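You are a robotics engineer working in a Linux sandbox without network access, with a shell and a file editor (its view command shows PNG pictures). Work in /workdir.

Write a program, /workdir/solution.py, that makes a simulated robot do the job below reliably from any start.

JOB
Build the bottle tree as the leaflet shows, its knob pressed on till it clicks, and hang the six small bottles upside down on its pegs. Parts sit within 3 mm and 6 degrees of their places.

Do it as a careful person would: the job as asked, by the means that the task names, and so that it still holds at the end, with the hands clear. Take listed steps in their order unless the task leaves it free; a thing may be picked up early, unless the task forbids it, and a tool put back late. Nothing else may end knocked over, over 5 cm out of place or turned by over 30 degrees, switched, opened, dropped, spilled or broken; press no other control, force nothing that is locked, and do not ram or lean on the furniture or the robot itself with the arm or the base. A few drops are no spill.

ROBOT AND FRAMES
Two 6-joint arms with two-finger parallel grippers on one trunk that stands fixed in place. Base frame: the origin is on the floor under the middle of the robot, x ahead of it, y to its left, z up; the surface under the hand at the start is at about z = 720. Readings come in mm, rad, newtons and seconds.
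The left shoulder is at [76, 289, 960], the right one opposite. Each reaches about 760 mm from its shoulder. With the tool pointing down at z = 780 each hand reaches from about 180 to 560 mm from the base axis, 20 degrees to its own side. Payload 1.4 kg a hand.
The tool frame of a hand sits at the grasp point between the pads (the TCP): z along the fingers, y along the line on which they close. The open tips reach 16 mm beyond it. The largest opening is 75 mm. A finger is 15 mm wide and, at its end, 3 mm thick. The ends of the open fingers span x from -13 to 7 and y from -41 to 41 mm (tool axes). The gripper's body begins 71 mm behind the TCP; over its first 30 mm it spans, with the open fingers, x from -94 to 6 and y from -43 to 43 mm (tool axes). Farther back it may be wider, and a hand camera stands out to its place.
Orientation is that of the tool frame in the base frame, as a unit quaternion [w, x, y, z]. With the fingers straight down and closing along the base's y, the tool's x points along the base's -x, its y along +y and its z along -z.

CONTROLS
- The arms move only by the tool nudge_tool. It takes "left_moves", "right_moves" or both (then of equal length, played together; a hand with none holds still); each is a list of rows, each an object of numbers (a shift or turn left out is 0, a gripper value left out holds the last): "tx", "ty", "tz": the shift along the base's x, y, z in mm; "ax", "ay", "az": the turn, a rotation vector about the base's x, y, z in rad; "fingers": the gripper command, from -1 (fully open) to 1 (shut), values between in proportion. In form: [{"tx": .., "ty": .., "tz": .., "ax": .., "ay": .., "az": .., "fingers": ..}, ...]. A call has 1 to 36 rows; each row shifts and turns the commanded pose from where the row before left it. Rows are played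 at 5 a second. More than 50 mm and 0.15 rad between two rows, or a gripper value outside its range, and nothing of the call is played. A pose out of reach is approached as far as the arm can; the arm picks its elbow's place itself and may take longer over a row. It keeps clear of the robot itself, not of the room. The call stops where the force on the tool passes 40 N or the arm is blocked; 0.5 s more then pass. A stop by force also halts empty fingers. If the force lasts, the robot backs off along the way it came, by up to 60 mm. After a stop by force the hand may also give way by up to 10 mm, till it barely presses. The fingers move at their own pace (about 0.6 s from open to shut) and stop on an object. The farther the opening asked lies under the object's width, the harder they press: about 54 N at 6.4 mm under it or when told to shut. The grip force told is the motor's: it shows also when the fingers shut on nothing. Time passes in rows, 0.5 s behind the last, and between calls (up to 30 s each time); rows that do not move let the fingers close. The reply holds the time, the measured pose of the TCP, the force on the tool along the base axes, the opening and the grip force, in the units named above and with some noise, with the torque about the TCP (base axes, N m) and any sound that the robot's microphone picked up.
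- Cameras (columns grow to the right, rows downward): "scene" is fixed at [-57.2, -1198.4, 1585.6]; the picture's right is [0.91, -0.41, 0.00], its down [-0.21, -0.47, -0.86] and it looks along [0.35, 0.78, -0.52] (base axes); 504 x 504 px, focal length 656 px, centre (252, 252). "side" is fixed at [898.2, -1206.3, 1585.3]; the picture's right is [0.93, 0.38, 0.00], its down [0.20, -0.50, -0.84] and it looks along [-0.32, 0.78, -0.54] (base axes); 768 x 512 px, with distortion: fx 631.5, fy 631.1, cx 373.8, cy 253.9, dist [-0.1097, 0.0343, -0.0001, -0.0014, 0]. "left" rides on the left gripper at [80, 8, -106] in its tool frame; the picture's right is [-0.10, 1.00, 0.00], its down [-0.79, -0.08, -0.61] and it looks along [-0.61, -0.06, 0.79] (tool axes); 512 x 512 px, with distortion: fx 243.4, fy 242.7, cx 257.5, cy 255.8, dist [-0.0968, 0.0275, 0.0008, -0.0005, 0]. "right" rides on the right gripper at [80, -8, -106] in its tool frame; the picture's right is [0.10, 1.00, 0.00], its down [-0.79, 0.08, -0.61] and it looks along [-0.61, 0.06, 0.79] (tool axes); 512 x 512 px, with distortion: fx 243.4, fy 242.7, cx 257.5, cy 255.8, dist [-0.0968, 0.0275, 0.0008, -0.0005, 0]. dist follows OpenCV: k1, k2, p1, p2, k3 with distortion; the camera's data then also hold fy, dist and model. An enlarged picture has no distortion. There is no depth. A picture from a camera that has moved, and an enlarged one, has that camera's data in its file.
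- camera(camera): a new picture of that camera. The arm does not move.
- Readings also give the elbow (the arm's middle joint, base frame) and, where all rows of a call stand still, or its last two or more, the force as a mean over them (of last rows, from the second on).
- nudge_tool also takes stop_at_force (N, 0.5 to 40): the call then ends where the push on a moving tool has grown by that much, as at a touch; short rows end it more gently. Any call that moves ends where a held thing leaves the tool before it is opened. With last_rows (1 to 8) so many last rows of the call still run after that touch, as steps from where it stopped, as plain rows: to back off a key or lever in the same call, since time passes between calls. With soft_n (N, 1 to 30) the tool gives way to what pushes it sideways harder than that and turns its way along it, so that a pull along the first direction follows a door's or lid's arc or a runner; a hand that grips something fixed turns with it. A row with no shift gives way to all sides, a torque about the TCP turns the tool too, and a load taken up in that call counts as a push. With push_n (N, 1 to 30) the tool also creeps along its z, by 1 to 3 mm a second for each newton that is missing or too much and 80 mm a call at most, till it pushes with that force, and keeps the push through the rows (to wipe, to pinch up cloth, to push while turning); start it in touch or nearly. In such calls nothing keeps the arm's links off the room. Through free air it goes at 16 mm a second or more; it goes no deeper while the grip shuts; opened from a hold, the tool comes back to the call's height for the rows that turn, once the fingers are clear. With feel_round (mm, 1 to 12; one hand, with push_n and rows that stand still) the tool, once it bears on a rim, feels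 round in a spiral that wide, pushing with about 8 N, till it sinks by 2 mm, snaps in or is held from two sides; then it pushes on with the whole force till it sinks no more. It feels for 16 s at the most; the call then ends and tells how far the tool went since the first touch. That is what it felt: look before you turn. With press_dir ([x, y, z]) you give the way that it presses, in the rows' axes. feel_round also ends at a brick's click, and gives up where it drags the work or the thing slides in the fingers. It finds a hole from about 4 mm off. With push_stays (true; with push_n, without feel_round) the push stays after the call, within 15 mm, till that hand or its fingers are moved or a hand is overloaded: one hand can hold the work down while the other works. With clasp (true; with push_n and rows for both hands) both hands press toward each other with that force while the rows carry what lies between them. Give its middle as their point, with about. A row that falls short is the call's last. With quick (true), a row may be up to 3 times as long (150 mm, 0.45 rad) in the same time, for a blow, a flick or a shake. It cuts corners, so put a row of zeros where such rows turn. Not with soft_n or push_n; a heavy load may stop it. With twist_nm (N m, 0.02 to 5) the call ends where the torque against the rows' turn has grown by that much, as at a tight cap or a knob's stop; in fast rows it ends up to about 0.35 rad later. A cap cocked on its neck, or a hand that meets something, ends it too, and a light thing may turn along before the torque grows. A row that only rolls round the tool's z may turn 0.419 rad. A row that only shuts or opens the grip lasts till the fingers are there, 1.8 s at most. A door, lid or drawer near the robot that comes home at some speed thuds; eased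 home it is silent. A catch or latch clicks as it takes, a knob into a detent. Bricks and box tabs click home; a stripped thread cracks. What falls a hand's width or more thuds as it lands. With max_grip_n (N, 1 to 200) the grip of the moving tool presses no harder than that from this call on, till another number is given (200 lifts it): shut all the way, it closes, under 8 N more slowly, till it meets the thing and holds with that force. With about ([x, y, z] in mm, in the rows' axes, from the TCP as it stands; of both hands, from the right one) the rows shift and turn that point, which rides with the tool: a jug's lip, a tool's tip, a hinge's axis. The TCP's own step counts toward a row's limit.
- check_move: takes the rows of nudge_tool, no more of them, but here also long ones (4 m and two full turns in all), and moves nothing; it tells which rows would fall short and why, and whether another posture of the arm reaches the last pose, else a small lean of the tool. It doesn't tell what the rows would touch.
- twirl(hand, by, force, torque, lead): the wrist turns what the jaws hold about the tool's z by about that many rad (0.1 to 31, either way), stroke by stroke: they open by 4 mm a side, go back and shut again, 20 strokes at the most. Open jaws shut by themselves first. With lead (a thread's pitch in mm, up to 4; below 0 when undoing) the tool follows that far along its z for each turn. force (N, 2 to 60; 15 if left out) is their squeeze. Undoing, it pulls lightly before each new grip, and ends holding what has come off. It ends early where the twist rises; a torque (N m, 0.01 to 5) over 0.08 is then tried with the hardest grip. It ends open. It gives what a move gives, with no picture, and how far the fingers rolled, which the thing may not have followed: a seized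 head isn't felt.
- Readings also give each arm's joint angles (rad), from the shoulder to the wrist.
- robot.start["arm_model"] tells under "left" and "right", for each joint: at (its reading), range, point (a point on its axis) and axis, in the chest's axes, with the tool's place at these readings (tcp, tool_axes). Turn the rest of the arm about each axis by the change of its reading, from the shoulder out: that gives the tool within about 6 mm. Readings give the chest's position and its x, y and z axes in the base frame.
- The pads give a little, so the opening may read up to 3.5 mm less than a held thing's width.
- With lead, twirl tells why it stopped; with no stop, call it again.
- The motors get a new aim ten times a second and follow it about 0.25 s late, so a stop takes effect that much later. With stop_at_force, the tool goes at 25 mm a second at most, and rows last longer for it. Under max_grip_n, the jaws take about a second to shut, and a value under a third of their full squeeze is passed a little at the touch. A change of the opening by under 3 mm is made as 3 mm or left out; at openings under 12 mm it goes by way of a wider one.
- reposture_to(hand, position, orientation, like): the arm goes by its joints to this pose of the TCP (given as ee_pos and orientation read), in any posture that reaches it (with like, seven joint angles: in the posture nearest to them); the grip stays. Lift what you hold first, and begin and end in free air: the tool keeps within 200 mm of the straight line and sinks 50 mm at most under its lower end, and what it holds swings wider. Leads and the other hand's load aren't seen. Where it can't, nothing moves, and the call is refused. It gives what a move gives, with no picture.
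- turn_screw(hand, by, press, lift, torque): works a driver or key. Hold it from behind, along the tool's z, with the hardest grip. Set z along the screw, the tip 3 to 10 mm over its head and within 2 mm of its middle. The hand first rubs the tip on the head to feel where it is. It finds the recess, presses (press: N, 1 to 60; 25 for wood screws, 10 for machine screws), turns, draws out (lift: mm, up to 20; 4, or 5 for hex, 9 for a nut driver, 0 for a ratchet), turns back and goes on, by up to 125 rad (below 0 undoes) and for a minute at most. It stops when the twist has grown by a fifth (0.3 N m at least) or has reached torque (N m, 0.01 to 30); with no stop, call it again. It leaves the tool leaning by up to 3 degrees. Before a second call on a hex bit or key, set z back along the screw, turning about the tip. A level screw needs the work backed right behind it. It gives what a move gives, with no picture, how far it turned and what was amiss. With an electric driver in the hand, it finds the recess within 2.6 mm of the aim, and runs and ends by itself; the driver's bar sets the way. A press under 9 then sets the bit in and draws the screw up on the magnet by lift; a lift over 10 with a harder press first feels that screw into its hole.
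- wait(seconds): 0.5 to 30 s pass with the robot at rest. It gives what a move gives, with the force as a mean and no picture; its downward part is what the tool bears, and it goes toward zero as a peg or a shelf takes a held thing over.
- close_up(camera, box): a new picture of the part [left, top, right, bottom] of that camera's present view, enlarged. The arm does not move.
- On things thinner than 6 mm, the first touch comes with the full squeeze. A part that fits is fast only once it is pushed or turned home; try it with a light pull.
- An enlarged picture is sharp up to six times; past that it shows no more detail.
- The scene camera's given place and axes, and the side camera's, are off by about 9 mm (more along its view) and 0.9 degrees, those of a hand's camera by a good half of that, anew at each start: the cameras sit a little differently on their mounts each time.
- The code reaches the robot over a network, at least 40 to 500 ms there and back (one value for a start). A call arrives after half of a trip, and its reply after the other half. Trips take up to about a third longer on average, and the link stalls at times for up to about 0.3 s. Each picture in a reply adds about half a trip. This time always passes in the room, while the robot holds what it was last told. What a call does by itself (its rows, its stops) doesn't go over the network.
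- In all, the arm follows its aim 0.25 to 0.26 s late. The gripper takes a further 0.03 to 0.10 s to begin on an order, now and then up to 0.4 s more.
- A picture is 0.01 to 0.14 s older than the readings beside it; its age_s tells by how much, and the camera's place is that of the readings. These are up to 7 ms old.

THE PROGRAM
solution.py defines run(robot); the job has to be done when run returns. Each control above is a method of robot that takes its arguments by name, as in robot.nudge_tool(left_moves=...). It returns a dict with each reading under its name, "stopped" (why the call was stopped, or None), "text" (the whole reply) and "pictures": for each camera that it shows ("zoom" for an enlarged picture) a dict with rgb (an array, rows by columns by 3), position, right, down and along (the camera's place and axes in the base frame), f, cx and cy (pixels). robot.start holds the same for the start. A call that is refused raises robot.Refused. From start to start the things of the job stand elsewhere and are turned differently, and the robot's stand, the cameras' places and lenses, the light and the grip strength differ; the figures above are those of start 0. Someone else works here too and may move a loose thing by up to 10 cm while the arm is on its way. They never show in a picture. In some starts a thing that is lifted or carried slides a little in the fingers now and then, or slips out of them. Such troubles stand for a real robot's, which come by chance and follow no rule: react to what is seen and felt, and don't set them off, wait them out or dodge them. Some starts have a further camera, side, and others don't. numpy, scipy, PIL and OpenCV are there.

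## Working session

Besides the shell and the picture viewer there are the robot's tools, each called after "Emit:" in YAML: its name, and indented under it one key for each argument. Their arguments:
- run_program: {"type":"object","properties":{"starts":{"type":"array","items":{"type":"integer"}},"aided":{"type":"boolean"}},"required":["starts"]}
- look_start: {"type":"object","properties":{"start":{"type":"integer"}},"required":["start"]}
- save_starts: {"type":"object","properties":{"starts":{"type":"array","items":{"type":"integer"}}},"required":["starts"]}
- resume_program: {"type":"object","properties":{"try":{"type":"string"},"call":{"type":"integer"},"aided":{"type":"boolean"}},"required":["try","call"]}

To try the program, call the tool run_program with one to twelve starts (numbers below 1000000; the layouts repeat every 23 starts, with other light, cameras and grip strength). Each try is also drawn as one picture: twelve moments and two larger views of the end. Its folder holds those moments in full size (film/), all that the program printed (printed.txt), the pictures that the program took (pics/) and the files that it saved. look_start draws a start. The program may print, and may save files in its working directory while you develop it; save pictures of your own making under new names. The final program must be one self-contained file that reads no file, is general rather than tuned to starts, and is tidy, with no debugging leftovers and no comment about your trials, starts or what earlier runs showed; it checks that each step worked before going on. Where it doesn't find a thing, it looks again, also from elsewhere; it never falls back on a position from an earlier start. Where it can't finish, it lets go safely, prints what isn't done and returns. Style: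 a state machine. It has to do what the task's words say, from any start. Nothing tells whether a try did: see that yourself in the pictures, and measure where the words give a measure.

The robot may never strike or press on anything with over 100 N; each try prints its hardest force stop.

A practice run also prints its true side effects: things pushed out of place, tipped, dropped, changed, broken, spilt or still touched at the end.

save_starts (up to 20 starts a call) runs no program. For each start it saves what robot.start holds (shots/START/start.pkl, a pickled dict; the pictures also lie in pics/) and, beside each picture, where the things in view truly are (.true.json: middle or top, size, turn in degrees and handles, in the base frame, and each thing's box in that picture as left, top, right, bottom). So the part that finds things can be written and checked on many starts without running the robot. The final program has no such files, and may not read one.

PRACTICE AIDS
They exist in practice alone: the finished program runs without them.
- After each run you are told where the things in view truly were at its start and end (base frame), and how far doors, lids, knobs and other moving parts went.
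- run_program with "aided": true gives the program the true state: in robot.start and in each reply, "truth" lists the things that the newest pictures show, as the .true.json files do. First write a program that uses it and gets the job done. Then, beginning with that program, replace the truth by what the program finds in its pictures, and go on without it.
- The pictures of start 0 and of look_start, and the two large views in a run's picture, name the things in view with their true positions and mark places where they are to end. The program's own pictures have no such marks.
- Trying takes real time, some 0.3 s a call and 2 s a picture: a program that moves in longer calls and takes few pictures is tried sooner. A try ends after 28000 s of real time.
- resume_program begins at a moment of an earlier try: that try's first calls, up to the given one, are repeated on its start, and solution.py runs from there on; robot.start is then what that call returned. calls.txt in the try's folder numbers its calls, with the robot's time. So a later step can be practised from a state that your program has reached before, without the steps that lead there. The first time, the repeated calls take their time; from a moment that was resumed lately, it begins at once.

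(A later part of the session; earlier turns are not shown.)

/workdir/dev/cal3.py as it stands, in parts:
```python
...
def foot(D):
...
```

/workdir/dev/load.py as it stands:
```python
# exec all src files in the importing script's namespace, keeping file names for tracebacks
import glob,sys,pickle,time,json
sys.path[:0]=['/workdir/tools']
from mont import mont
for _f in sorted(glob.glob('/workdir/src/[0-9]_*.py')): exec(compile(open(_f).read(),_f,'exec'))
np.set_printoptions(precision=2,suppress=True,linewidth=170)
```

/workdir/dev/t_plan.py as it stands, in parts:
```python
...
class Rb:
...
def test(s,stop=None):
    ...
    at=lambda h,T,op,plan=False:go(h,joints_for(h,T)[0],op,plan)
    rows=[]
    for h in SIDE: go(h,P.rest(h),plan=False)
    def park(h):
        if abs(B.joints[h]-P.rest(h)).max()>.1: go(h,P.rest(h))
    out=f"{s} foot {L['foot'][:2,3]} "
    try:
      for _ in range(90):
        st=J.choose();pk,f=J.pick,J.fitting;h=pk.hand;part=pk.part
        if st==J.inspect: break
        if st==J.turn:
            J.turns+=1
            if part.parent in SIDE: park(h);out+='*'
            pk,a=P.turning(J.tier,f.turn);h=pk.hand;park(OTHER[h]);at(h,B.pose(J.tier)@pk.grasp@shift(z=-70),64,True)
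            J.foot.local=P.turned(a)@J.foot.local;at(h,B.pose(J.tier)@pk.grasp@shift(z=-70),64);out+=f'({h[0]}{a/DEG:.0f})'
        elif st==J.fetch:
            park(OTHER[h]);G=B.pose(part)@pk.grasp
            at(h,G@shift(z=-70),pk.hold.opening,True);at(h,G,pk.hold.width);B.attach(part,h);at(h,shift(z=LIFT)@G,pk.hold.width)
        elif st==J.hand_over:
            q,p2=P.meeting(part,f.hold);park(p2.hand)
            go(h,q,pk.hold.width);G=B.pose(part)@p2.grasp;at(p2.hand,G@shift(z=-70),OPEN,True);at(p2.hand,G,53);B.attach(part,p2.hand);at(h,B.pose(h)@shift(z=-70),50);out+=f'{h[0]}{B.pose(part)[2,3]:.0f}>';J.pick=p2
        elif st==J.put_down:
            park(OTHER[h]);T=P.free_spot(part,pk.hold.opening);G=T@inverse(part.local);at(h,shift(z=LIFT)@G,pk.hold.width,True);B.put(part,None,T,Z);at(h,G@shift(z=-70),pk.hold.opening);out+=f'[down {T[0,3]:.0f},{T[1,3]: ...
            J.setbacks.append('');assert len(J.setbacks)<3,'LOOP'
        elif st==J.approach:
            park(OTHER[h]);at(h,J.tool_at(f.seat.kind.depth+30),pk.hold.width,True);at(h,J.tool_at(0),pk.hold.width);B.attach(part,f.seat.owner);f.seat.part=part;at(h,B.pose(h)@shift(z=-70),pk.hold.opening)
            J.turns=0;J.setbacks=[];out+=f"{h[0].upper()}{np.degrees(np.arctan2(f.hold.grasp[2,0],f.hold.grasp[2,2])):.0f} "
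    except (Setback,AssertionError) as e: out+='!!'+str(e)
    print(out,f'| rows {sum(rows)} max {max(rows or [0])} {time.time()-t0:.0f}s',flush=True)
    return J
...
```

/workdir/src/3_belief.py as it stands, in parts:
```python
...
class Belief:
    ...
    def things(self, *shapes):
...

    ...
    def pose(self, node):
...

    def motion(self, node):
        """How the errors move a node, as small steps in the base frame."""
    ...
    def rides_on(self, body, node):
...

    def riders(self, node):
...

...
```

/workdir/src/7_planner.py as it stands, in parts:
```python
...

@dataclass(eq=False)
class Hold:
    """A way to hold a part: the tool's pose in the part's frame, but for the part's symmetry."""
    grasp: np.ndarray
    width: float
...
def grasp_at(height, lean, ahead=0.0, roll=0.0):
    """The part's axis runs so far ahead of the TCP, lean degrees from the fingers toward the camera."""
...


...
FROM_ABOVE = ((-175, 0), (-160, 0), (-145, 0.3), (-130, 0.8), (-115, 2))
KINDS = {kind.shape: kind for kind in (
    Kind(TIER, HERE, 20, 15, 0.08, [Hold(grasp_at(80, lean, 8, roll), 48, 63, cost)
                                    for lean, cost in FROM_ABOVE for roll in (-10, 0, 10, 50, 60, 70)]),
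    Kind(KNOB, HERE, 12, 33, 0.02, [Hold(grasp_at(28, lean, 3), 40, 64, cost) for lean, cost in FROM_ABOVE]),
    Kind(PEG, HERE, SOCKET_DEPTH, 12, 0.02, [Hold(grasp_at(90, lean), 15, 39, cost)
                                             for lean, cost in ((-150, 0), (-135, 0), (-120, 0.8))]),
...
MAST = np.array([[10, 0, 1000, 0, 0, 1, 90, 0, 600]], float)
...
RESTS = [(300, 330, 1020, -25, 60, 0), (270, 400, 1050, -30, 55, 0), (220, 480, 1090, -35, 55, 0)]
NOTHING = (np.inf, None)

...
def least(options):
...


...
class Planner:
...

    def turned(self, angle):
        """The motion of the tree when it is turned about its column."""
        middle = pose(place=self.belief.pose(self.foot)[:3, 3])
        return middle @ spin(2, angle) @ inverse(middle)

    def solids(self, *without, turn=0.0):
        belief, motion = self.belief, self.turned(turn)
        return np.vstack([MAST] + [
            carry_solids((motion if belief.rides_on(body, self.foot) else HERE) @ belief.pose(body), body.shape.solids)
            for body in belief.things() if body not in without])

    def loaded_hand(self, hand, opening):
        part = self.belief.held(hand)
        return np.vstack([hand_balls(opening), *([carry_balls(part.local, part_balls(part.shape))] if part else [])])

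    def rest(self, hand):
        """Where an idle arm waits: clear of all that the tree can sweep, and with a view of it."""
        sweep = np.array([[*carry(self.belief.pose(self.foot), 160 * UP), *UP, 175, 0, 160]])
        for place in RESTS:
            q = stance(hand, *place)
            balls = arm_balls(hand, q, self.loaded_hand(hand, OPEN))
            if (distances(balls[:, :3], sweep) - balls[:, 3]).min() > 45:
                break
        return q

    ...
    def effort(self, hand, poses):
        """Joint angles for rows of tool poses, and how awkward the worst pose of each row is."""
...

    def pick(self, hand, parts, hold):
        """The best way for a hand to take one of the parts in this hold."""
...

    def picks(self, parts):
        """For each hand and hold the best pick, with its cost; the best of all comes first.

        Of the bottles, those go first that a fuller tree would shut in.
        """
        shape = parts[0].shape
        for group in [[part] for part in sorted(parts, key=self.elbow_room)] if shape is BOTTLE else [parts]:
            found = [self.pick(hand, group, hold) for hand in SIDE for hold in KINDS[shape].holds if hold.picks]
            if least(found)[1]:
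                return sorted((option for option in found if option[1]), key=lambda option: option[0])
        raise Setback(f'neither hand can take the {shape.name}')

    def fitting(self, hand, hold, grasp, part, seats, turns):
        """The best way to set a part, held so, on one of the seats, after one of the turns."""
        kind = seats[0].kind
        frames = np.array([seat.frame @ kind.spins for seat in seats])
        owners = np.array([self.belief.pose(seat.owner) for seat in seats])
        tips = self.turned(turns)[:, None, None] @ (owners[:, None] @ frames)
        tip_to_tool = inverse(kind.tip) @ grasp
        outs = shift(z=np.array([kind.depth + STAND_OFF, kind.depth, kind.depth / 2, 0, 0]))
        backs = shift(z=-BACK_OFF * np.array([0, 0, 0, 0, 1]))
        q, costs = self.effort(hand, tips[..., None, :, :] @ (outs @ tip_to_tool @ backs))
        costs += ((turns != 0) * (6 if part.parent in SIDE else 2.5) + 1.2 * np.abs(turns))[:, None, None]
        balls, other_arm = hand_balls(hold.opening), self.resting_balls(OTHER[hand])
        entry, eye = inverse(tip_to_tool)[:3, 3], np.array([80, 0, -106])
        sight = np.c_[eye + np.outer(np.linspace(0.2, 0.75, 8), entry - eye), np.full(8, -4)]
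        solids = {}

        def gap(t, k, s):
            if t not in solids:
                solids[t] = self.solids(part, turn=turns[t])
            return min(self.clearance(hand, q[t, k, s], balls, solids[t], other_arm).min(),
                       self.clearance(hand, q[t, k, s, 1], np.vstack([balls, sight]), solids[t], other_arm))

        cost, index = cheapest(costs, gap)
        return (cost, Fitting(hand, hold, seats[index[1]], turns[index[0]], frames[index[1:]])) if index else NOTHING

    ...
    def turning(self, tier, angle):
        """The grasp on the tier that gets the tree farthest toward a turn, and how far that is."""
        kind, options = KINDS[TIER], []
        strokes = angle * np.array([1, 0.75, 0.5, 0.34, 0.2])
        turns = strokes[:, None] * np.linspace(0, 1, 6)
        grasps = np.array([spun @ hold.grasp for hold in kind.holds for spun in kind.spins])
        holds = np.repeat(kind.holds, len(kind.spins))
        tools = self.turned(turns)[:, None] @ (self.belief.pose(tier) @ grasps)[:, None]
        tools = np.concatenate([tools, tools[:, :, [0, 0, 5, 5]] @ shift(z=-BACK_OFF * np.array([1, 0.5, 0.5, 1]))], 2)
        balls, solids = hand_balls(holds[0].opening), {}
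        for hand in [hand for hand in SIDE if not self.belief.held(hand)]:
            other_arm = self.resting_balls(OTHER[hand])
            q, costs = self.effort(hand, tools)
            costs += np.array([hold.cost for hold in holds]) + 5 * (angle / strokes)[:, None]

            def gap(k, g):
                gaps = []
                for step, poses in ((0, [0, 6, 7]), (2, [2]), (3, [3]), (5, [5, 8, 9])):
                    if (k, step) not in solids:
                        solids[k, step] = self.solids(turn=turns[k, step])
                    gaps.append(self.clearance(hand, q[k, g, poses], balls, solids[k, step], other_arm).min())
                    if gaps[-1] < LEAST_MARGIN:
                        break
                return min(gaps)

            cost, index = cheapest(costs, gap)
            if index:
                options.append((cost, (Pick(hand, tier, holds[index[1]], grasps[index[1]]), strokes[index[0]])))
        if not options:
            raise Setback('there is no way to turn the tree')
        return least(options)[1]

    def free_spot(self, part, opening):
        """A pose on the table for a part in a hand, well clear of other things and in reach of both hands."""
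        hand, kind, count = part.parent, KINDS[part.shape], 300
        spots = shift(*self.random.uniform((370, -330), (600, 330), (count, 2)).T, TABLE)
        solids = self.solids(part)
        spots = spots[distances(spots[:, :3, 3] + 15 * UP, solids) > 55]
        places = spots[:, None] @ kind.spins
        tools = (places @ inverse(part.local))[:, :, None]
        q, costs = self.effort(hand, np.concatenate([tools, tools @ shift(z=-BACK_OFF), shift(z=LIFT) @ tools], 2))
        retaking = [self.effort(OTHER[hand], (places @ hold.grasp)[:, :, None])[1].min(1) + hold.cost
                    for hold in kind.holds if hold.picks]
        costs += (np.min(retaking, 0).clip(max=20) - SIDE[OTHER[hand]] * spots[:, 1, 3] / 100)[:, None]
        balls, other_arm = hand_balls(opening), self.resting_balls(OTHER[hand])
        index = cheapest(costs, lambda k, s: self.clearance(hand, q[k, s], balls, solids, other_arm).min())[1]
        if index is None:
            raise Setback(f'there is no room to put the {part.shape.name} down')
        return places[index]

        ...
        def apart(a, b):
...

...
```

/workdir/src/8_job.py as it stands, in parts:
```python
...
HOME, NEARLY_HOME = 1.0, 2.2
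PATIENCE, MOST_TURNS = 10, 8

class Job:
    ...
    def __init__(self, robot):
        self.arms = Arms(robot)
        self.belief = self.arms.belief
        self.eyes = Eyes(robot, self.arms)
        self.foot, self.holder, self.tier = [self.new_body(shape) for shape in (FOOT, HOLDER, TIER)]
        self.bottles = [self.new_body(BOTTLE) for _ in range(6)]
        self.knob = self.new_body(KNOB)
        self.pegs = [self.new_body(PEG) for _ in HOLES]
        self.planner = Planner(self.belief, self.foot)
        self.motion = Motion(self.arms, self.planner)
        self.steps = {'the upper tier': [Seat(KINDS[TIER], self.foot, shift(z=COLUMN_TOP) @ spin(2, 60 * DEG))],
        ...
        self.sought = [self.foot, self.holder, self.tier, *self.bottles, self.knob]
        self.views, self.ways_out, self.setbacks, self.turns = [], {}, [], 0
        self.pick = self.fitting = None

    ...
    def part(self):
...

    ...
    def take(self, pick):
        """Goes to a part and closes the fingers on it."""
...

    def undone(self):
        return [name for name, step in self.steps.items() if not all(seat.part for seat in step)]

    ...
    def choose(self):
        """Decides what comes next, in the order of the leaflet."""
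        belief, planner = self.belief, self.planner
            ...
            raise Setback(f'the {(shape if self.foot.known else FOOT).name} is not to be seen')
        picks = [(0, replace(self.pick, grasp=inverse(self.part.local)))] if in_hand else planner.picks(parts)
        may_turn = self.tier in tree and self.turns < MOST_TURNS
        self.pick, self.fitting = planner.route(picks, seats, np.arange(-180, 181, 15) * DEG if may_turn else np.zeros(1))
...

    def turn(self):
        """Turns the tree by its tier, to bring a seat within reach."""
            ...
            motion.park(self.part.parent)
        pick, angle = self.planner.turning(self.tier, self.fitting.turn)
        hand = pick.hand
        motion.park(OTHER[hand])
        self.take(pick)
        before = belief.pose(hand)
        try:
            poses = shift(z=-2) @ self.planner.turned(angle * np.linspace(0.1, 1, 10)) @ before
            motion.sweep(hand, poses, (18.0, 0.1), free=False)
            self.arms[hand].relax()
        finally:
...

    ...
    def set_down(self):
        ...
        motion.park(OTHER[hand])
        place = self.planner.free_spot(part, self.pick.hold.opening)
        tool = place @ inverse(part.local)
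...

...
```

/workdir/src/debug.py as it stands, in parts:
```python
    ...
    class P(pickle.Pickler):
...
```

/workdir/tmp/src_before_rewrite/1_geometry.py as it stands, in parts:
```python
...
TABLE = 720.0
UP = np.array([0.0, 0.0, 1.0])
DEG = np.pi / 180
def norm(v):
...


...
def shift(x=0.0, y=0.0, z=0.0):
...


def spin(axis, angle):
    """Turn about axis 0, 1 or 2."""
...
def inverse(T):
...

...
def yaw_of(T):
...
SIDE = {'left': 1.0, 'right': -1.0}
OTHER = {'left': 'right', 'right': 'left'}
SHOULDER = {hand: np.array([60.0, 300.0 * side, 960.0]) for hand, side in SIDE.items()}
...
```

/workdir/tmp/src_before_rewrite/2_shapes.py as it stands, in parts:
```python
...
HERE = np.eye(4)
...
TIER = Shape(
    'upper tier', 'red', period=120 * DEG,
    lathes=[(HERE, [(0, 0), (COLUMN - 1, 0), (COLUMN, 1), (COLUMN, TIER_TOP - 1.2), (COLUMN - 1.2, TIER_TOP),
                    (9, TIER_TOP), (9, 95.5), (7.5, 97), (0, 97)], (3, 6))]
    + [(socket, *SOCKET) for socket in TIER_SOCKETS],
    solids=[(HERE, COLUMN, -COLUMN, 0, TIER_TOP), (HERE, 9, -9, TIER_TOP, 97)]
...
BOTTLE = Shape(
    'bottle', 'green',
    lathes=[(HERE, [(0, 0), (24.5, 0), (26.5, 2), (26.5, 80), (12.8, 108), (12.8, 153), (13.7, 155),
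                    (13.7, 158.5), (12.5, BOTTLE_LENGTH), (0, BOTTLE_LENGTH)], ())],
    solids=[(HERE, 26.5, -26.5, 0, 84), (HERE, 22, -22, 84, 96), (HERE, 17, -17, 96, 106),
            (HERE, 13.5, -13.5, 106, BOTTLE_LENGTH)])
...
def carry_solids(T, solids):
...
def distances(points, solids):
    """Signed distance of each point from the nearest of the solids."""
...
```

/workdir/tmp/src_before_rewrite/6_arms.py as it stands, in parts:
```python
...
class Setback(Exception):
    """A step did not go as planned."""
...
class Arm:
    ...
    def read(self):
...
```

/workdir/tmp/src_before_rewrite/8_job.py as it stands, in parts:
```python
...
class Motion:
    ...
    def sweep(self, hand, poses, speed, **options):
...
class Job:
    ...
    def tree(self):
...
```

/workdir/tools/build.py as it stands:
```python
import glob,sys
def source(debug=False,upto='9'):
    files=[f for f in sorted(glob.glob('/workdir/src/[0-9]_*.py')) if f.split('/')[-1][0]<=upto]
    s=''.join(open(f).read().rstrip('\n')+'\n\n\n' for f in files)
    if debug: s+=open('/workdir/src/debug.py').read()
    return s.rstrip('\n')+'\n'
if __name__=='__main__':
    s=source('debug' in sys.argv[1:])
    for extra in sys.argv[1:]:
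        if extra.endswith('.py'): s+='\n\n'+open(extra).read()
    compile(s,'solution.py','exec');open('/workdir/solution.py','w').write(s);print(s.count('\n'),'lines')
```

```bash
cd /workdir && python - <<'EOF'
p='/workdir/src/7_planner.py';s=open(p).read()
s=s.replace('''

@dataclass(eq=False)
class Seat:''','''
TURNING_HOLDS = [Hold(grasp_at(84, lean, 8, roll), 48, 61, cost) for lean, cost in (*FROM_ABOVE, (-138, 0.5))
                 for roll in range(0, 360, 60) for roll in (roll - 15, roll - 7, roll, roll + 7, roll + 15)]


@dataclass(eq=False)
class Seat:''')
s=s.replace('''        kind, options = KINDS[TIER], []
        strokes = angle * np.array([1, 0.75, 0.5, 0.34, 0.2])
        turns = strokes[:, None] * np.linspace(0, 1, 6)
        grasps = np.array([spun @ hold.grasp for hold in kind.holds for spun in kind.spins])
        holds = np.repeat(kind.holds, len(kind.spins))
''','''        holds, options = TURNING_HOLDS, []
        strokes = angle * np.array([1, 0.75, 0.5, 0.34, 0.2])
        turns = strokes[:, None] * np.linspace(0, 1, 6)
        grasps = np.array([hold.grasp for hold in holds])
''')
s=s.replace('''    def free_spot(self, part, opening):
        """A pose on the table for a part in a hand, well clear of other things and in reach of both hands."""
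        hand, kind, count = part.parent, KINDS[part.shape], 300
        spots = shift(*self.random.uniform((370, -330), (600, 330), (count, 2)).T, TABLE)
        solids = self.solids(part)
        spots = spots[distances(spots[:, :3, 3] + 15 * UP, solids) > 55]
''','''    def free_spot(self, part, opening, taker):
        """A pose on the table for a part in a hand, well clear of other things and handy for the taker."""
        hand, kind, count = part.parent, KINDS[part.shape], 500
        spots = shift(*self.random.uniform((370, -520), (620, 400), (count, 2)).T, TABLE)
        solids = self.solids(part)
        room = distances(spots[:, :3, 3] + 15 * UP, solids) - part.shape.solids[0, 6]
        spots, room = spots[room > 35], room[room > 35]
''')
s=s.replace('''        retaking = [self.effort(OTHER[hand], (places''','''        retaking = [self.effort(taker, (places''')
s=s.replace('''        costs += (np.min(retaking, 0).clip(max=20) - SIDE[OTHER[hand]] * spots[:, 1, 3] / 100)[:, None]
''','''        costs += (np.min(retaking, 0).clip(max=20) - room.clip(max=100) / 25)[:, None]
''')
old=s[s.index("    def picks(self, parts):"):s.index("    def fitting(self")]
s=s.replace(old,'''    def picks(self, groups):
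        """For the first group of parts that has any: the best pick of each hand and hold, cheapest first."""
        for parts in groups:
            found = [self.pick(hand, parts, hold) for hand in SIDE for hold in KINDS[parts[0].shape].holds if hold.picks]
            if least(found)[1]:
                return sorted((option for option in found if option[1]), key=lambda option: option[0])
        raise Setback(f'neither hand can take the {groups[0][0].shape.name}')

''')
open(p,'w').write(s)
p='/workdir/src/8_job.py';s=open(p).read()
s=s.replace('''        picks = [(0, replace(self.pick, grasp=inverse(self.part.local)))] if in_hand else planner.picks(parts)
''','''        if in_hand:
            picks = [(0, replace(self.pick, grasp=inverse(self.part.local)))]
        elif shape is TIER and self.outlying():
            return self.gather
        else:
            picks = planner.picks([[part] for part in sorted(parts, key=planner.elbow_room)] if shape is BOTTLE else [parts])
''')
s=s.replace('''    def turn(self):''','''    def gather(self):
        """Before the tree grows in the way, brings in a bottle at the edge of reach, or one that bars it."""
        place = self.belief.pose(self.outlying()[0])[:3, 3]
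        bottles = sorted(self.belief.things(BOTTLE), key=lambda bottle: norm(self.belief.pose(bottle)[:3, 3] - place))
        self.gathered += 1
        self.pick = self.planner.picks([[bottle] for bottle in bottles])[0][1]
        return self.fetch

    def turn(self):''')
s=s.replace('''    def undone(self):''','''    def outlying(self):
        return [bottle for bottle in self.belief.things(BOTTLE) if self.gathered < MOST_GATHERED and min(
            norm((self.belief.pose(bottle)[:3, 3] - shoulder)[:2]) for shoulder in SHOULDER.values()) > EASY_REACH]

    def undone(self):''')
s=s.replace("PATIENCE, MOST_TURNS = 10, 8","EASY_REACH = 740.0\nPATIENCE, MOST_TURNS, MOST_GATHERED = 10, 8, 4")
s=s.replace("self.views, self.ways_out, self.setbacks, self.turns = [], {}, [], 0","self.views, self.ways_out, self.setbacks = [], {}, []\n        self.turns = self.gathered = 0")
s=s.replace("self.planner.free_spot(part, self.pick.hold.opening)","self.planner.free_spot(part, self.pick.hold.opening, hand if part.shape is BOTTLE else OTHER[hand])")
open(p,'w').write(s)
p='/workdir/dev/t_plan.py';s=open(p).read()
s=s.replace("P.free_spot(part,pk.hold.opening)","P.free_spot(part,pk.hold.opening,h if part.shape is BOTTLE else OTHER[h])").replace("st=J.choose();pk,f","st=J.choose()\n        if st==J.gather: st=st()\n        pk,f").replace("len(J.setbacks)<3","len(J.setbacks)<5")
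open(p,'w').write(s)
EOF
cd dev; export OMP_NUM_THREADS=1 OPENBLAS_NUM_THREADS=1; (timeout 570 python t_plan.py 2 11 5 1 8 > ../tmp/a.txt 2>&1 &  timeout 570 python t_plan.py 13 18 15 4 20 > ../tmp/b.txt 2>&1; wait); cat ../tmp/a.txt ../tmp/b.txt
```

```text
2 foot [586. -46.] R-130 L-130 L-150 L-135 (r-105)L-135 L-150 (r45)L-135 (r-105)L-135 r897>L30 l925>R45 (r45)r946>L45 r922>L30 (r-60)r898>L45 !!there is no way to turn the tree | rows 883 max 30 17s
11 foot [598. -88.] L-115 [down 371,93]R-130 L-150 R-135 (r-75)R-135 L-150 L-120 (r79)L-120 r1043>L30 l1016>R30 (r90)r911>L45 r916>L30 (r30)(r10)r834>L60 (r-60)(r-60)r931>L45  | rows 1017 max 31 18s
5 foot [427.   4.] [down 619,199]L-160 L-145 L-135 L-150 R-120 L-150 L-135 (l60)L-135 l1090>R30 r1082>L30 (l75)r1074>L45 r1071>L30 (r-15)r1079>L60 (r90)r1125>L45  | rows 913 max 29 15s
1 foot [547. -56.] L-130 L-130 L-150 R-135 (r60)L-135 L-150 L-120 (r75)L-135 l963>R30 r895>L30 (r60)r938>L45 r892>L30 (r-60)r966>L45 (r-90)(r-30)r917>L45  | rows 969 max 31 18s
8 foot [ 537. -128.] L-115 [down 374,-1]R-145 L-150 R-135 L-135 L-150 R-135 (r75)L-135 r919>L30 (r-60)r910>L45 (r-120)r887>L45 r1040>L30 (r-60)r850>L45 (r-120)r943>L45  | rows 1085 max 36 26s
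13 foot [ 485. -162.] [down 606,-370][down 399,345]L-130 L-130 L-150 R-150 R-120 L-150 R-135 (r30)L-135 r1063>L30 (r60)r981>L45 (r120)r1033>L45 r1109>L30 (r75)r1044>L45 (r-45)l1075>R45  | rows 1034 max 26 20s
18 foot [564. -50.] L-130 L-130 L-150 R-135 (r45)L-135 L-150 R-120 (r60)L-135 r1063>L30 l921>R45 (r75)r1026>L45 r1064>L30 (r45)r975>L60 (r-79)(r-30)r943>L45  | rows 923 max 32 15s
15 foot [519.   8.] L-145 L-130 L-150 R-120 (l30)L-135 L-150 L-135 (l75)L-135 r1059>L30 l1027>R30 (l60)r960>L45 r1118>L30 l1110>R45 (r75)r1108>L45  | rows 842 max 25 14s
4 foot [453. -14.] L-145 L-145 L-150 L-150 R-135 R-135 R-135 (r30)L-150 r1099>L30 r1004>L60 (r60)r1073>L45 r1061>L30 (r-45)r1061>L45 (r120)r1091>L45  | rows 898 max 28 15s
20 foot [ 539. -102.] R-130 R-145 L-150 R-135 L-120 L-150 R-135 (r-60)R-135 r1026>L30 (r-30)r895>L45 (r-120)r938>L45 r947>L30 (r-60)r988>L45 (r-90)(r-30)r966>L45  | rows 1035 max 33 22s
```

```bash
cd /workdir && python - <<'EOF'
p='/workdir/src/7_planner.py';s=open(p).read()
old=s[s.index("    def turned(self, angle):"):s.index("    def loaded_hand")]
s=s.replace(old,'''    def turned(self, angle):
        """The motion of the tree when it is turned about its column."""
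        middle = pose(place=self.belief.pose(self.foot)[:3, 3])
        return middle @ spin(2, angle) @ inverse(middle)

    def nearer(self):
        """A small shift that brings a far tree toward the robot, as far as there is room for it."""
        column = self.belief.pose(self.foot)[:3, 3] + 15 * UP
        shifts = np.array([(x, y, 0) for x in range(0, -50, -8) for y in (0, -12, 12, -24, 24)], float)
        room = distances(column + shifts, self.solids(*self.belief.riders(self.foot)))
        costs = (column[0] + shifts[:, 0] - HANDY_COLUMN).clip(0) + 0.3 * norm(shifts)
        return shifts[np.where(room >= min(room[0], TREE_RADIUS), costs, np.inf).argmin()]

    def solids(self, *without, motion=HERE):
        """All that is in the way, after a motion of the tree."""
        belief = self.belief
        return np.vstack([MAST] + [
            carry_solids((motion if belief.rides_on(body, self.foot) else HERE) @ belief.pose(body), body.shape.solids)
            for body in belief.things() if body not in without])

''')
s=s.replace("*UP, 175, 0, 160]]","*UP, TREE_RADIUS, 0, 160]]")
s=s.replace("NOTHING = (np.inf, None)","TREE_RADIUS, HANDY_COLUMN = 175.0, 520.0\nNOTHING = (np.inf, None)")
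s=s.replace("self.solids(part, turn=turns[t])","self.solids(part, motion=self.turned(turns[t]))")
s=s.replace('''        """The grasp on the tier that gets the tree farthest toward a turn, and how far that is."""''','''        """The grasp on the tier that gets the tree farthest toward a turn, and the tree's motions in that."""''')
s=s.replace('''        strokes = angle * np.array([1, 0.75, 0.5, 0.34, 0.2])
        turns = strokes[:, None] * np.linspace(0, 1, 6)
''','''        shares = np.array([1, 0.75, 0.5, 0.34, 0.2])
        stages = np.outer(shares, np.linspace(0, 1, 6))
        motions = pose(place=stages[..., None] * self.nearer()) @ self.turned(stages * angle)
''')
s=s.replace("tools = self.turned(turns)[:, None] @ (self.belief.pose(tier)","tools = motions[:, None] @ (self.belief.pose(tier)")
s=s.replace("5 * (angle / strokes)[:, None]","5 / shares[:, None]")
s=s.replace("self.solids(turn=turns[k, step])","self.solids(motion=motions[k, step])")
s=s.replace("grasps[index[1]]), strokes[index[0]])))","grasps[index[1]]), motions[index[0], 1:])))")
s=s.replace("spots = shift(*self.random.uniform((370, -520), (620, 400), (count, 2)).T, TABLE)","spots = shift(*self.random.uniform((370, -520), (560, 400), (count, 2)).T, TABLE)")
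s=s.replace('''        costs += (np.min(retaking, 0).clip(max=20) - room.clip(max=100) / 25)[:, None]
''','''        aside = spots[:, 1, 3] * (2 * (part.shape is BOTTLE)) * SIDE[taker]
        costs += (np.min(retaking, 0).clip(max=20) - room.clip(max=100) / 25 - aside / 200)[:, None]
''') if False else s
open(p,'w').write(s)
p='/workdir/src/8_job.py';s=open(p).read()
s=s.replace("pick, angle = self.planner.turning","pick, motions = self.planner.turning")
s=s.replace('''        hand = pick.hand
        motion.park(OTHER[hand])
        self.take(pick)
        before = belief.pose(hand)
        try:
            poses = shift(z=-2) @ self.planner.turned(angle * np.linspace(0.1, 1, 10)) @ before
            motion.sweep(hand, poses, (18.0, 0.1), free=False)
''','''        hand, planned = pick.hand, belief.pose(self.foot)[:3, 3]
        motion.park(OTHER[hand])
        self.take(pick)
        before, since = belief.pose(hand), shift(*belief.pose(self.foot)[:3, 3] - planned)
        try:
            motion.sweep(hand, shift(z=-2) @ since @ motions @ inverse(since) @ before, (18.0, 0.1), free=False)
''')
open(p,'w').write(s)
p='/workdir/dev/t_plan.py';s=open(p).read()
s=s.replace("J.foot.local=P.turned(a)@J.foot.local","J.foot.local=a[-1]@J.foot.local").replace("({h[0]}{a/DEG:.0f})","({h[0]}{yaw_of(a[-1])/DEG:.0f} x{J.foot.local[0,3]:.0f})")
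open(p,'w').write(s)
EOF
cd dev; export OMP_NUM_THREADS=1 OPENBLAS_NUM_THREADS=1; (timeout 570 python t_plan.py 2 11 5 1  > ../tmp/a.txt 2>&1 &  timeout 570 python t_plan.py 13 18 8 20 > ../tmp/b.txt 2>&1; wait); cat ../tmp/a.txt ../tmp/b.txt
```

```text
2 foot [586. -46.] R-130 L-130 L-150 L-135 (r-105 x538)L-150 L-150 (r45 x522)L-135 (r-105 x522)L-135 r932>L30 (r45 x522)r875>L45 (r-105 x522)r884>L45 r1051>L30 (r45 x522)r1047>L45 (r-90 x522)(r-30 x522)r1069>L45  | rows 1033 max 37 16s
11 foot [598. -88.] L-115 [down 371,93]R-130 L-150 R-135 (r-75 x598)R-135 L-150 L-120 (r79 x598)L-120 r1043>L30 l1016>R30 (r90 x550)r961>L45 r1076>L30 (r60 x518)r886>L45 (r105 x518)r915>L45  | rows 979 max 25 19s
5 foot [427.   4.] [down 500,-182]L-160 L-145 L-135 L-150 R-120 L-150 L-135 (l60 x427)L-135 r1094>L30 r1048>L60 (l75 x427)r1034>L45 r1111>L30 (r-15 x427)r1087>L60 (r90 x427)r1103>L45  | rows 941 max 29 14s
1 foot [547. -56.] L-130 L-130 L-150 R-135 (r60 x547)L-135 L-150 L-120 (r75 x547)L-135 l963>R30 r895>L30 (r60 x515)r1019>L45 r1089>L30 (r-60 x515)r1097>L45 (r-90 x515)(r-30 x515)r1012>L45  | rows 928 max 30 17s
13 foot [ 485. -162.] [down 537,34][down 392,345]L-130 L-130 L-150 R-150 R-120 L-150 R-135 (r30 x485)L-135 r964>L30 (r60 x485)r903>L45 (r120 x485)r884>L45 r1057>L30 (r75 x485)r939>L45 (r-45 x485)l1115>R45  | rows 1067 max 26 22s
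18 foot [564. -50.] L-130 L-130 L-150 R-135 (r45 x532)L-135 L-150 R-120 (r60 x532)L-135 r1063>L30 l1027>R30 (r60 x516)r910>L45 r1144>L30 (r-45 x516)r898>L45 (r90 x516)r1097>L60  | rows 900 max 31 23s
8 foot [ 537. -128.] L-115 [down 373,-1]R-145 L-150 R-135 L-135 L-150 R-135 (r75 x521)L-135 r919>L30 (r-60 x521)r910>L45 (r-120 x521)r880>L45 r1043>L30 (r-60 x521)r886>L45 (r-120 x521)r987>L45  | rows 1058 max 33 27s
[noway] right [ 521. -558.  907.] [386.18 205.04 915.26] ['bottle']
20 foot [ 539. -102.] R-130 R-145 L-150 R-135 L-120 L-150 R-135 (r-60 x515)R-135 r1026>L30 (r-30 x515)r895>L45 (r-120 x515)r971>L45 r1089>L30 (r-60 x515)r853>L45 (r-120 x515)r844>L45  | rows 994 max 39 37s
```

```bash
cd /workdir && python - <<'EOF'
p='/workdir/src/7_planner.py';s=open(p).read()
s=s.replace('''        costs += (np.min(retaking, 0).clip(max=20) - room.clip(max=100) / 25)[:, None]
''','''        apart = norm(spots[:, :3, 3] - self.belief.pose(self.foot)[:3, 3])
        costs += (np.min(retaking, 0).clip(max=20) - room.clip(max=100) / 25 - apart.clip(max=300) / 50)[:, None]
''')
open(p,'w').write(s)
EOF
python tools/build.py debug && python -m pyflakes solution.py 2>&1 | head
```

```text
2383 lines
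python3.13: No module named pyflakes
```

Emit:
run_program:
  starts: [0,6,101,103]
  aided: true

```text
start 0: the program ran to its end; ended at 777 s after 462 calls; force stops 0; side effects: none; picture: runs/013_start0/film.png
truly, at the start (base frame, mm): bottle tree foot middle [429.0, -71.0, 785.0], turned -94.0 degrees; upper tier middle [678.0, 439.0, 768.0], turned 0.0 degrees; draining peg middle [327.0, 248.0, 785.0], turned -89.0 degrees; small sauce bottle middle [641.0, -126.0, 800.0], turned 43.0 degrees; draining peg middle [377.0, 249.0, 785.0], turned -89.0 degrees; small sauce bottle middle [473.0, -391.0, 800.0], turned 170.0 degrees; draining peg middle [328.0, 198.0, 785.0], turned -89.0 degrees; small sauce bottle middle [674.0, -347.0, 800.0], turned 139.0 degrees; draining peg middle [378.0, 199.0, 785.0], turned -89.0 degrees; small sauce bottle middle [395.0, -287.0, 800.0], turned 154.0 degrees; draining peg middle [329.0, 148.0, 785.0], turned -89.0 degrees; small sauce bottle middle [489.0, -278.0, 800.0], turned -141.0 degrees; draining peg middle [379.0, 149.0, 785.0], turned -89.0 degrees; small sauce bottle middle [618.0, -531.0, 800.0], turned 17.0 degrees; top knob middle [648.0, 152.0, 738.0], turned 50.0 degrees; peg holder middle [353.0, 199.0, 740.0], turned -89.0 degrees
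truly, at the end (base frame, mm): bottle tree foot middle [488.0, -168.0, 785.0], turned -104.0 degrees; upper tier middle [406.0, -38.0, 757.0], turned 139.0 degrees; draining peg middle [328.0, 247.0, 785.0], turned -88.0 degrees; small sauce bottle middle [644.0, -125.0, 800.0], turned 43.0 degrees; draining peg middle [378.0, 249.0, 785.0], turned -88.0 degrees; small sauce bottle middle [473.0, -391.0, 800.0], turned 170.0 degrees; draining peg middle [726.0, 71.0, 728.0], turned -178.0 degrees; small sauce bottle middle [674.0, -347.0, 800.0], turned 139.0 degrees; draining peg middle [535.0, -119.0, 817.0], turned -98.0 degrees; small sauce bottle middle [391.0, -294.0, 800.0], turned 149.0 degrees; draining peg middle [506.0, -232.0, 817.0], turned -165.0 degrees; small sauce bottle middle [493.0, -334.0, 800.0], turned -140.0 degrees; draining peg middle [423.0, -151.0, 817.0], turned 165.0 degrees; small sauce bottle middle [618.0, -531.0, 800.0], turned 17.0 degrees; top knob middle [360.0, -67.0, 744.0], turned 86.0 degrees; peg holder middle [355.0, 198.0, 740.0], turned -88.0 degrees
Not done: the upper pegs, the lower bottles, the upper bottles; the peg is not where it was.
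calls 462 t 776 cpu 77 {'survey': 2, 'turn': 0, 'fetch': 6, 'enter': 16, 'regrip': 0, 'put_down': 0, 'check': 6} ['the peg does not go onto its seat', 'the peg does not go home', 'the peg does not go home', 'the peg does not go home', 'the peg does not go home', 'the peg does not go home', 'the peg does not go home', 'the peg does not go home']

start 6: the program ran to its end; ended at 563 s after 415 calls; force stops 0; side effects: none; picture: runs/013_start6/film.png
truly, at the start (base frame, mm): bottle tree foot middle [501.0, 58.0, 785.0], turned 87.0 degrees; upper tier middle [581.0, 341.0, 768.0], turned -8.0 degrees; draining peg middle [399.0, 347.0, 785.0], turned -71.0 degrees; small sauce bottle middle [497.0, -144.0, 800.0], turned -127.0 degrees; draining peg middle [447.0, 363.0, 785.0], turned -71.0 degrees; small sauce bottle middle [510.0, -298.0, 800.0], turned -24.0 degrees; draining peg middle [415.0, 300.0, 785.0], turned -71.0 degrees; small sauce bottle middle [691.0, -73.0, 800.0], turned 151.0 degrees; draining peg middle [463.0, 316.0, 785.0], turned -71.0 degrees; small sauce bottle middle [522.0, -405.0, 800.0], turned 79.0 degrees; draining peg middle [431.0, 252.0, 785.0], turned -71.0 degrees; small sauce bottle middle [420.0, -413.0, 800.0], turned -111.0 degrees; draining peg middle [479.0, 268.0, 785.0], turned -71.0 degrees; small sauce bottle middle [684.0, -288.0, 800.0], turned 50.0 degrees; top knob middle [494.0, 512.0, 738.0], turned -105.0 degrees; peg holder middle [439.0, 308.0, 740.0], turned -71.0 degrees
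truly, at the end (base frame, mm): bottle tree foot middle [536.0, -28.0, 785.0], turned -145.0 degrees; upper tier middle [525.0, -29.0, 878.0], turned 94.0 degrees; draining peg middle [580.0, -89.0, 930.0], turned -107.0 degrees; small sauce bottle middle [488.0, -174.0, 800.0], turned -126.0 degrees; draining peg middle [562.0, 50.0, 933.0], turned -65.0 degrees; small sauce bottle middle [510.0, -298.0, 800.0], turned -24.0 degrees; draining peg middle [497.0, 26.0, 817.0], turned -18.0 degrees; small sauce bottle middle [691.0, -73.0, 800.0], turned 151.0 degrees; draining peg middle [453.0, -38.0, 934.0], turned -15.0 degrees; small sauce bottle middle [522.0, -405.0, 800.0], turned 79.0 degrees; draining peg middle [508.0, -90.0, 817.0], turned 65.0 degrees; small sauce bottle middle [420.0, -413.0, 800.0], turned -111.0 degrees; draining peg middle [603.0, -23.0, 817.0], turned -31.0 degrees; small sauce bottle middle [684.0, -288.0, 800.0], turned 50.0 degrees; top knob middle [536.0, -28.0, 933.0], turned -41.0 degrees; peg holder middle [451.0, 308.0, 740.0], turned -77.0 degrees
Not done: the lower bottles, the upper bottles; the bottle has moved.
calls 415 t 563 cpu 86 {'survey': 6, 'turn': 2, 'fetch': 14, 'enter': 8, 'regrip': 1, 'put_down': 0, 'check': 8} ['the peg is not where it was', 'the peg is not where it was', 'the peg is not where it was', 'the peg is not where it was', 'the peg is not where it was', 'the bottle has moved', 'the bottle has moved', 'the bottle has moved']

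start 101: the program ran to its end; ended at 986 s after 531 calls; force stops 0; side effects: none; picture: runs/013_start101/film.png
truly, at the start (base frame, mm): bottle tree foot middle [398.0, 158.0, 785.0], turned -83.0 degrees; upper tier middle [566.0, 381.0, 768.0], turned 99.0 degrees; draining peg middle [300.0, 470.0, 785.0], turned -84.0 degrees; small sauce bottle middle [453.0, -161.0, 800.0], turned -139.0 degrees; draining peg middle [350.0, 475.0, 785.0], turned -84.0 degrees; small sauce bottle middle [678.0, 89.0, 800.0], turned 88.0 degrees; draining peg middle [305.0, 420.0, 785.0], turned -84.0 degrees; small sauce bottle middle [380.0, -49.0, 800.0], turned 114.0 degrees; draining peg middle [355.0, 426.0, 785.0], turned -84.0 degrees; small sauce bottle middle [624.0, -288.0, 800.0], turned 148.0 degrees; draining peg middle [311.0, 371.0, 785.0], turned -84.0 degrees; small sauce bottle middle [567.0, -50.0, 800.0], turned -125.0 degrees; draining peg middle [361.0, 376.0, 785.0], turned -84.0 degrees; small sauce bottle middle [664.0, -187.0, 800.0], turned 85.0 degrees; top knob middle [502.0, 575.0, 738.0], turned 123.0 degrees; peg holder middle [330.0, 423.0, 740.0], turned -84.0 degrees
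truly, at the end (base frame, mm): bottle tree foot middle [411.0, 176.0, 785.0], turned -82.0 degrees; upper tier middle [391.0, -96.0, 749.0], turned 2.0 degrees; draining peg middle [301.0, 470.0, 785.0], turned -83.0 degrees; small sauce bottle middle [462.0, -178.0, 800.0], turned -139.0 degrees; draining peg middle [413.0, -62.0, 838.0], turned -165.0 degrees; small sauce bottle middle [678.0, 89.0, 800.0], turned 88.0 degrees; draining peg middle [452.0, 123.0, 817.0], turned -166.0 degrees; small sauce bottle middle [248.0, -31.0, 747.0], turned -55.0 degrees; draining peg middle [361.0, -36.0, 732.0], turned 18.0 degrees; small sauce bottle middle [624.0, -288.0, 800.0], turned 148.0 degrees; draining peg middle [344.0, 167.0, 817.0], turned 136.0 degrees; small sauce bottle middle [567.0, -50.0, 800.0], turned -125.0 degrees; draining peg middle [436.0, 239.0, 817.0], turned -76.0 degrees; small sauce bottle middle [664.0, -187.0, 800.0], turned 85.0 degrees; top knob middle [418.0, -50.0, 765.0], turned 87.0 degrees; peg holder middle [332.0, 423.0, 740.0], turned -83.0 degrees
Not done: the upper tier, the knob, the upper pegs, the lower bottles, the upper bottles; the upper tier is not to be seen.
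calls 531 t 986 cpu 470 {'survey': 8, 'turn': 0, 'fetch': 7, 'enter': 8, 'regrip': 0, 'put_down': 1, 'check': 6} ['the peg does not go home', 'the peg does not go onto its seat', 'the peg is not where it was', 'the upper tier is not to be seen', 'the upper tier is not to be seen', 'the upper tier is not to be seen', 'the upper tier is not to be seen', 'the upper tier is not to be seen']

start 103: the program ran to its end; ended at 440 s after 332 calls; force stops 0; side effects: none; picture: runs/013_start103/film.png
truly, at the start (base frame, mm): bottle tree foot middle [598.0, -88.0, 785.0], turned 86.0 degrees; upper tier middle [674.0, 160.0, 768.0], turned -140.0 degrees; draining peg middle [468.0, 215.0, 785.0], turned -78.0 degrees; small sauce bottle middle [420.0, -286.0, 800.0], turned 172.0 degrees; draining peg middle [517.0, 225.0, 785.0], turned -78.0 degrees; small sauce bottle middle [393.0, -96.0, 800.0], turned 107.0 degrees; draining peg middle [478.0, 166.0, 785.0], turned -78.0 degrees; small sauce bottle middle [500.0, -311.0, 800.0], turned 55.0 degrees; draining peg middle [527.0, 176.0, 785.0], turned -78.0 degrees; small sauce bottle middle [441.0, -502.0, 800.0], turned 121.0 degrees; draining peg middle [488.0, 117.0, 785.0], turned -78.0 degrees; small sauce bottle middle [699.0, -285.0, 800.0], turned 53.0 degrees; draining peg middle [537.0, 128.0, 785.0], turned -78.0 degrees; small sauce bottle middle [632.0, -408.0, 800.0], turned -172.0 degrees; top knob middle [638.0, 279.0, 738.0], turned -157.0 degrees; peg holder middle [503.0, 171.0, 740.0], turned -78.0 degrees
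truly, at the end (base frame, mm): bottle tree foot middle [617.0, -116.0, 785.0], turned 157.0 degrees; upper tier middle [628.0, -116.0, 878.0], turned -83.0 degrees; draining peg middle [376.0, 74.0, 778.0], turned -92.0 degrees; small sauce bottle middle [420.0, -286.0, 800.0], turned 172.0 degrees; draining peg middle [516.0, 226.0, 785.0], turned -78.0 degrees; small sauce bottle middle [393.0, -96.0, 800.0], turned 107.0 degrees; draining peg middle [644.0, -55.0, 817.0], turned -113.0 degrees; small sauce bottle middle [500.0, -311.0, 800.0], turned 55.0 degrees; draining peg middle [571.0, -57.0, 927.0], turned -118.0 degrees; small sauce bottle middle [441.0, -502.0, 800.0], turned 121.0 degrees; draining peg middle [657.0, -170.0, 817.0], turned -54.0 degrees; small sauce bottle middle [699.0, -285.0, 800.0], turned 53.0 degrees; draining peg middle [550.0, -124.0, 817.0], turned -46.0 degrees; small sauce bottle middle [632.0, -408.0, 800.0], turned -172.0 degrees; top knob middle [617.0, -117.0, 933.0], turned -134.0 degrees; peg holder middle [502.0, 173.0, 740.0], turned -78.0 degrees
Not done: the upper pegs, the lower bottles, the upper bottles; the foot is not where it was.
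calls 332 t 439 cpu 59 {'survey': 10, 'turn': 1, 'fetch': 8, 'enter': 7, 'regrip': 0, 'put_down': 1, 'check': 6} ['the peg does not go onto its seat', 'the foot is not where it was', 'the foot is not where it was', 'the foot is not where it was', 'the foot is not where it was', 'the foot is not where it was', 'the foot is not where it was', 'the foot is not where it was']
```

```bash
cd /workdir && grep -n "^==\|SETBACK" runs/013_start6/log.txt | cut -c1-60 | awk '{printf "%s | ", $0} END {print ""}' | sed 's/== //g; s/ cpu[0-9]*//g' | cut -c1-3500
```

```text
1:begin @0 t0  | 8:survey @10 t15  | 19:choose @14 t15  | 21:fetch @15 t15 left tier0 | 30:choose @23 t46  | 31:approach @23 t46 left tier0 | 48:enter @36 t59  | 52:insert @38 t61  | 59:release @41 t68  | 63:check @44 t72  | 68:choose @47 t72  | 70:fetch @48 t72 left knob0 | 78:choose @54 t85  | 79:approach @54 t85 left knob0 | 97:enter @66 t98  | 101:insert @68 t100  | 107:release @71 t106  | 111:check @74 t111  | 116:choose @77 t111  | 118:fetch @78 t111 left peg1 | 126:choose @84 t123  | 127:approach @84 t123 left peg1 | 142:enter @95 t134  | 146:insert @97 t136  | 153:release @100 t143  | 157:check @103 t147  | 162:choose @106 t147  | 164:fetch @107 t147 left peg0 | 173:choose @114 t160  | 174:approach @114 t160 left peg0 | 190:enter @126 t175  | 194:insert @128 t177  | 201:release @131 t184  | 205:check @134 t189  | 210:choose @137 t189  | 212:turn @138 t189  | 227:choose @151 t211  | 229:fetch @152 t211 left peg3 | 238:choose @159 t224  | 239:approach @159 t224 left peg3 | 255:enter @171 t236  | 263:insert @175 t245  | 270:release @178 t252  | 274:check @181 t256  | 279:choose @184 t256  | 281:fetch @185 t256 left peg2 | 289:choose @191 t267  | 290:approach @191 t267 left peg2 | 305:enter @202 t278  | 309:insert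 @204 t281  | 328:release @213 t298  | 332:check @216 t302  | 336:  !! SETBACK the peg is not where it was | 337:recover @219 t302  | 338:choose @219 t302  | 340:survey @220 t302  | 344:choose @224 t302  | 346:fetch @225 t302 left peg4 | 349:  !! SETBACK the peg is not where it was | 350:recover @227 t310  | 351:choose @227 t310  | 353:survey @228 t310  | 357:choose @232 t310  | 359:fetch @233 t310 left peg4 | 362:  !! SETBACK the peg is not where it was | 363:recover @235 t316  | 364:choose @235 t316  | 366:survey @236 t316  | 372:choose @246 t326  | 374:fetch @247 t326 left peg5 | 389:choose @260 t348  | 390:approach @260 t348 left peg5 | 418:enter @282 t374  | 422:insert @284 t379  | 435:release @290 t391  | 439:check @293 t396  | 444:regrip @296 t396  | 449:  !! SETBACK the peg is not where it was | 450:recover @300 t403  | 454:choose @303 t407  | 456:survey @304 t407  | 460:choose @308 t407  | 462:turn @309 t407  | 478:choose @323 t433  | 480:fetch @324 t433 left peg4 | 494:choose @337 t453  | 495:approach @337 t453 left peg4 | 511:enter @349 t466  | 515:insert @351 t468  | 534:release @360 t486  | 538:check @363 t490  | 542:  !! SETBACK the peg is not where it was | 543:recover @366 t490  | 544:choose @366 t490  | 546:survey @367 t490  | 574:choose @401 t538  | 576:fetch @402 t538 right bott0 | 580:  !! SETBACK the bottle has moved | 581:recover @405 t548  | 582:choose @405 t548  | 584:fetch @406 t548 right bott0 | 587:  !! SETBACK the bottle has moved | 588:recover @408 t551  | 589:choose @408 t551  | 591:fetch @409 t551 right bott0 | 594:  !! SETBACK the bottle has moved | 595:recover @411 t554  | 596:choose @411 t554  | 598:fetch @412 t554 right bott0 | 601:  !! SETBACK the bottle has moved | 602:give_up @414 t557  | 
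```

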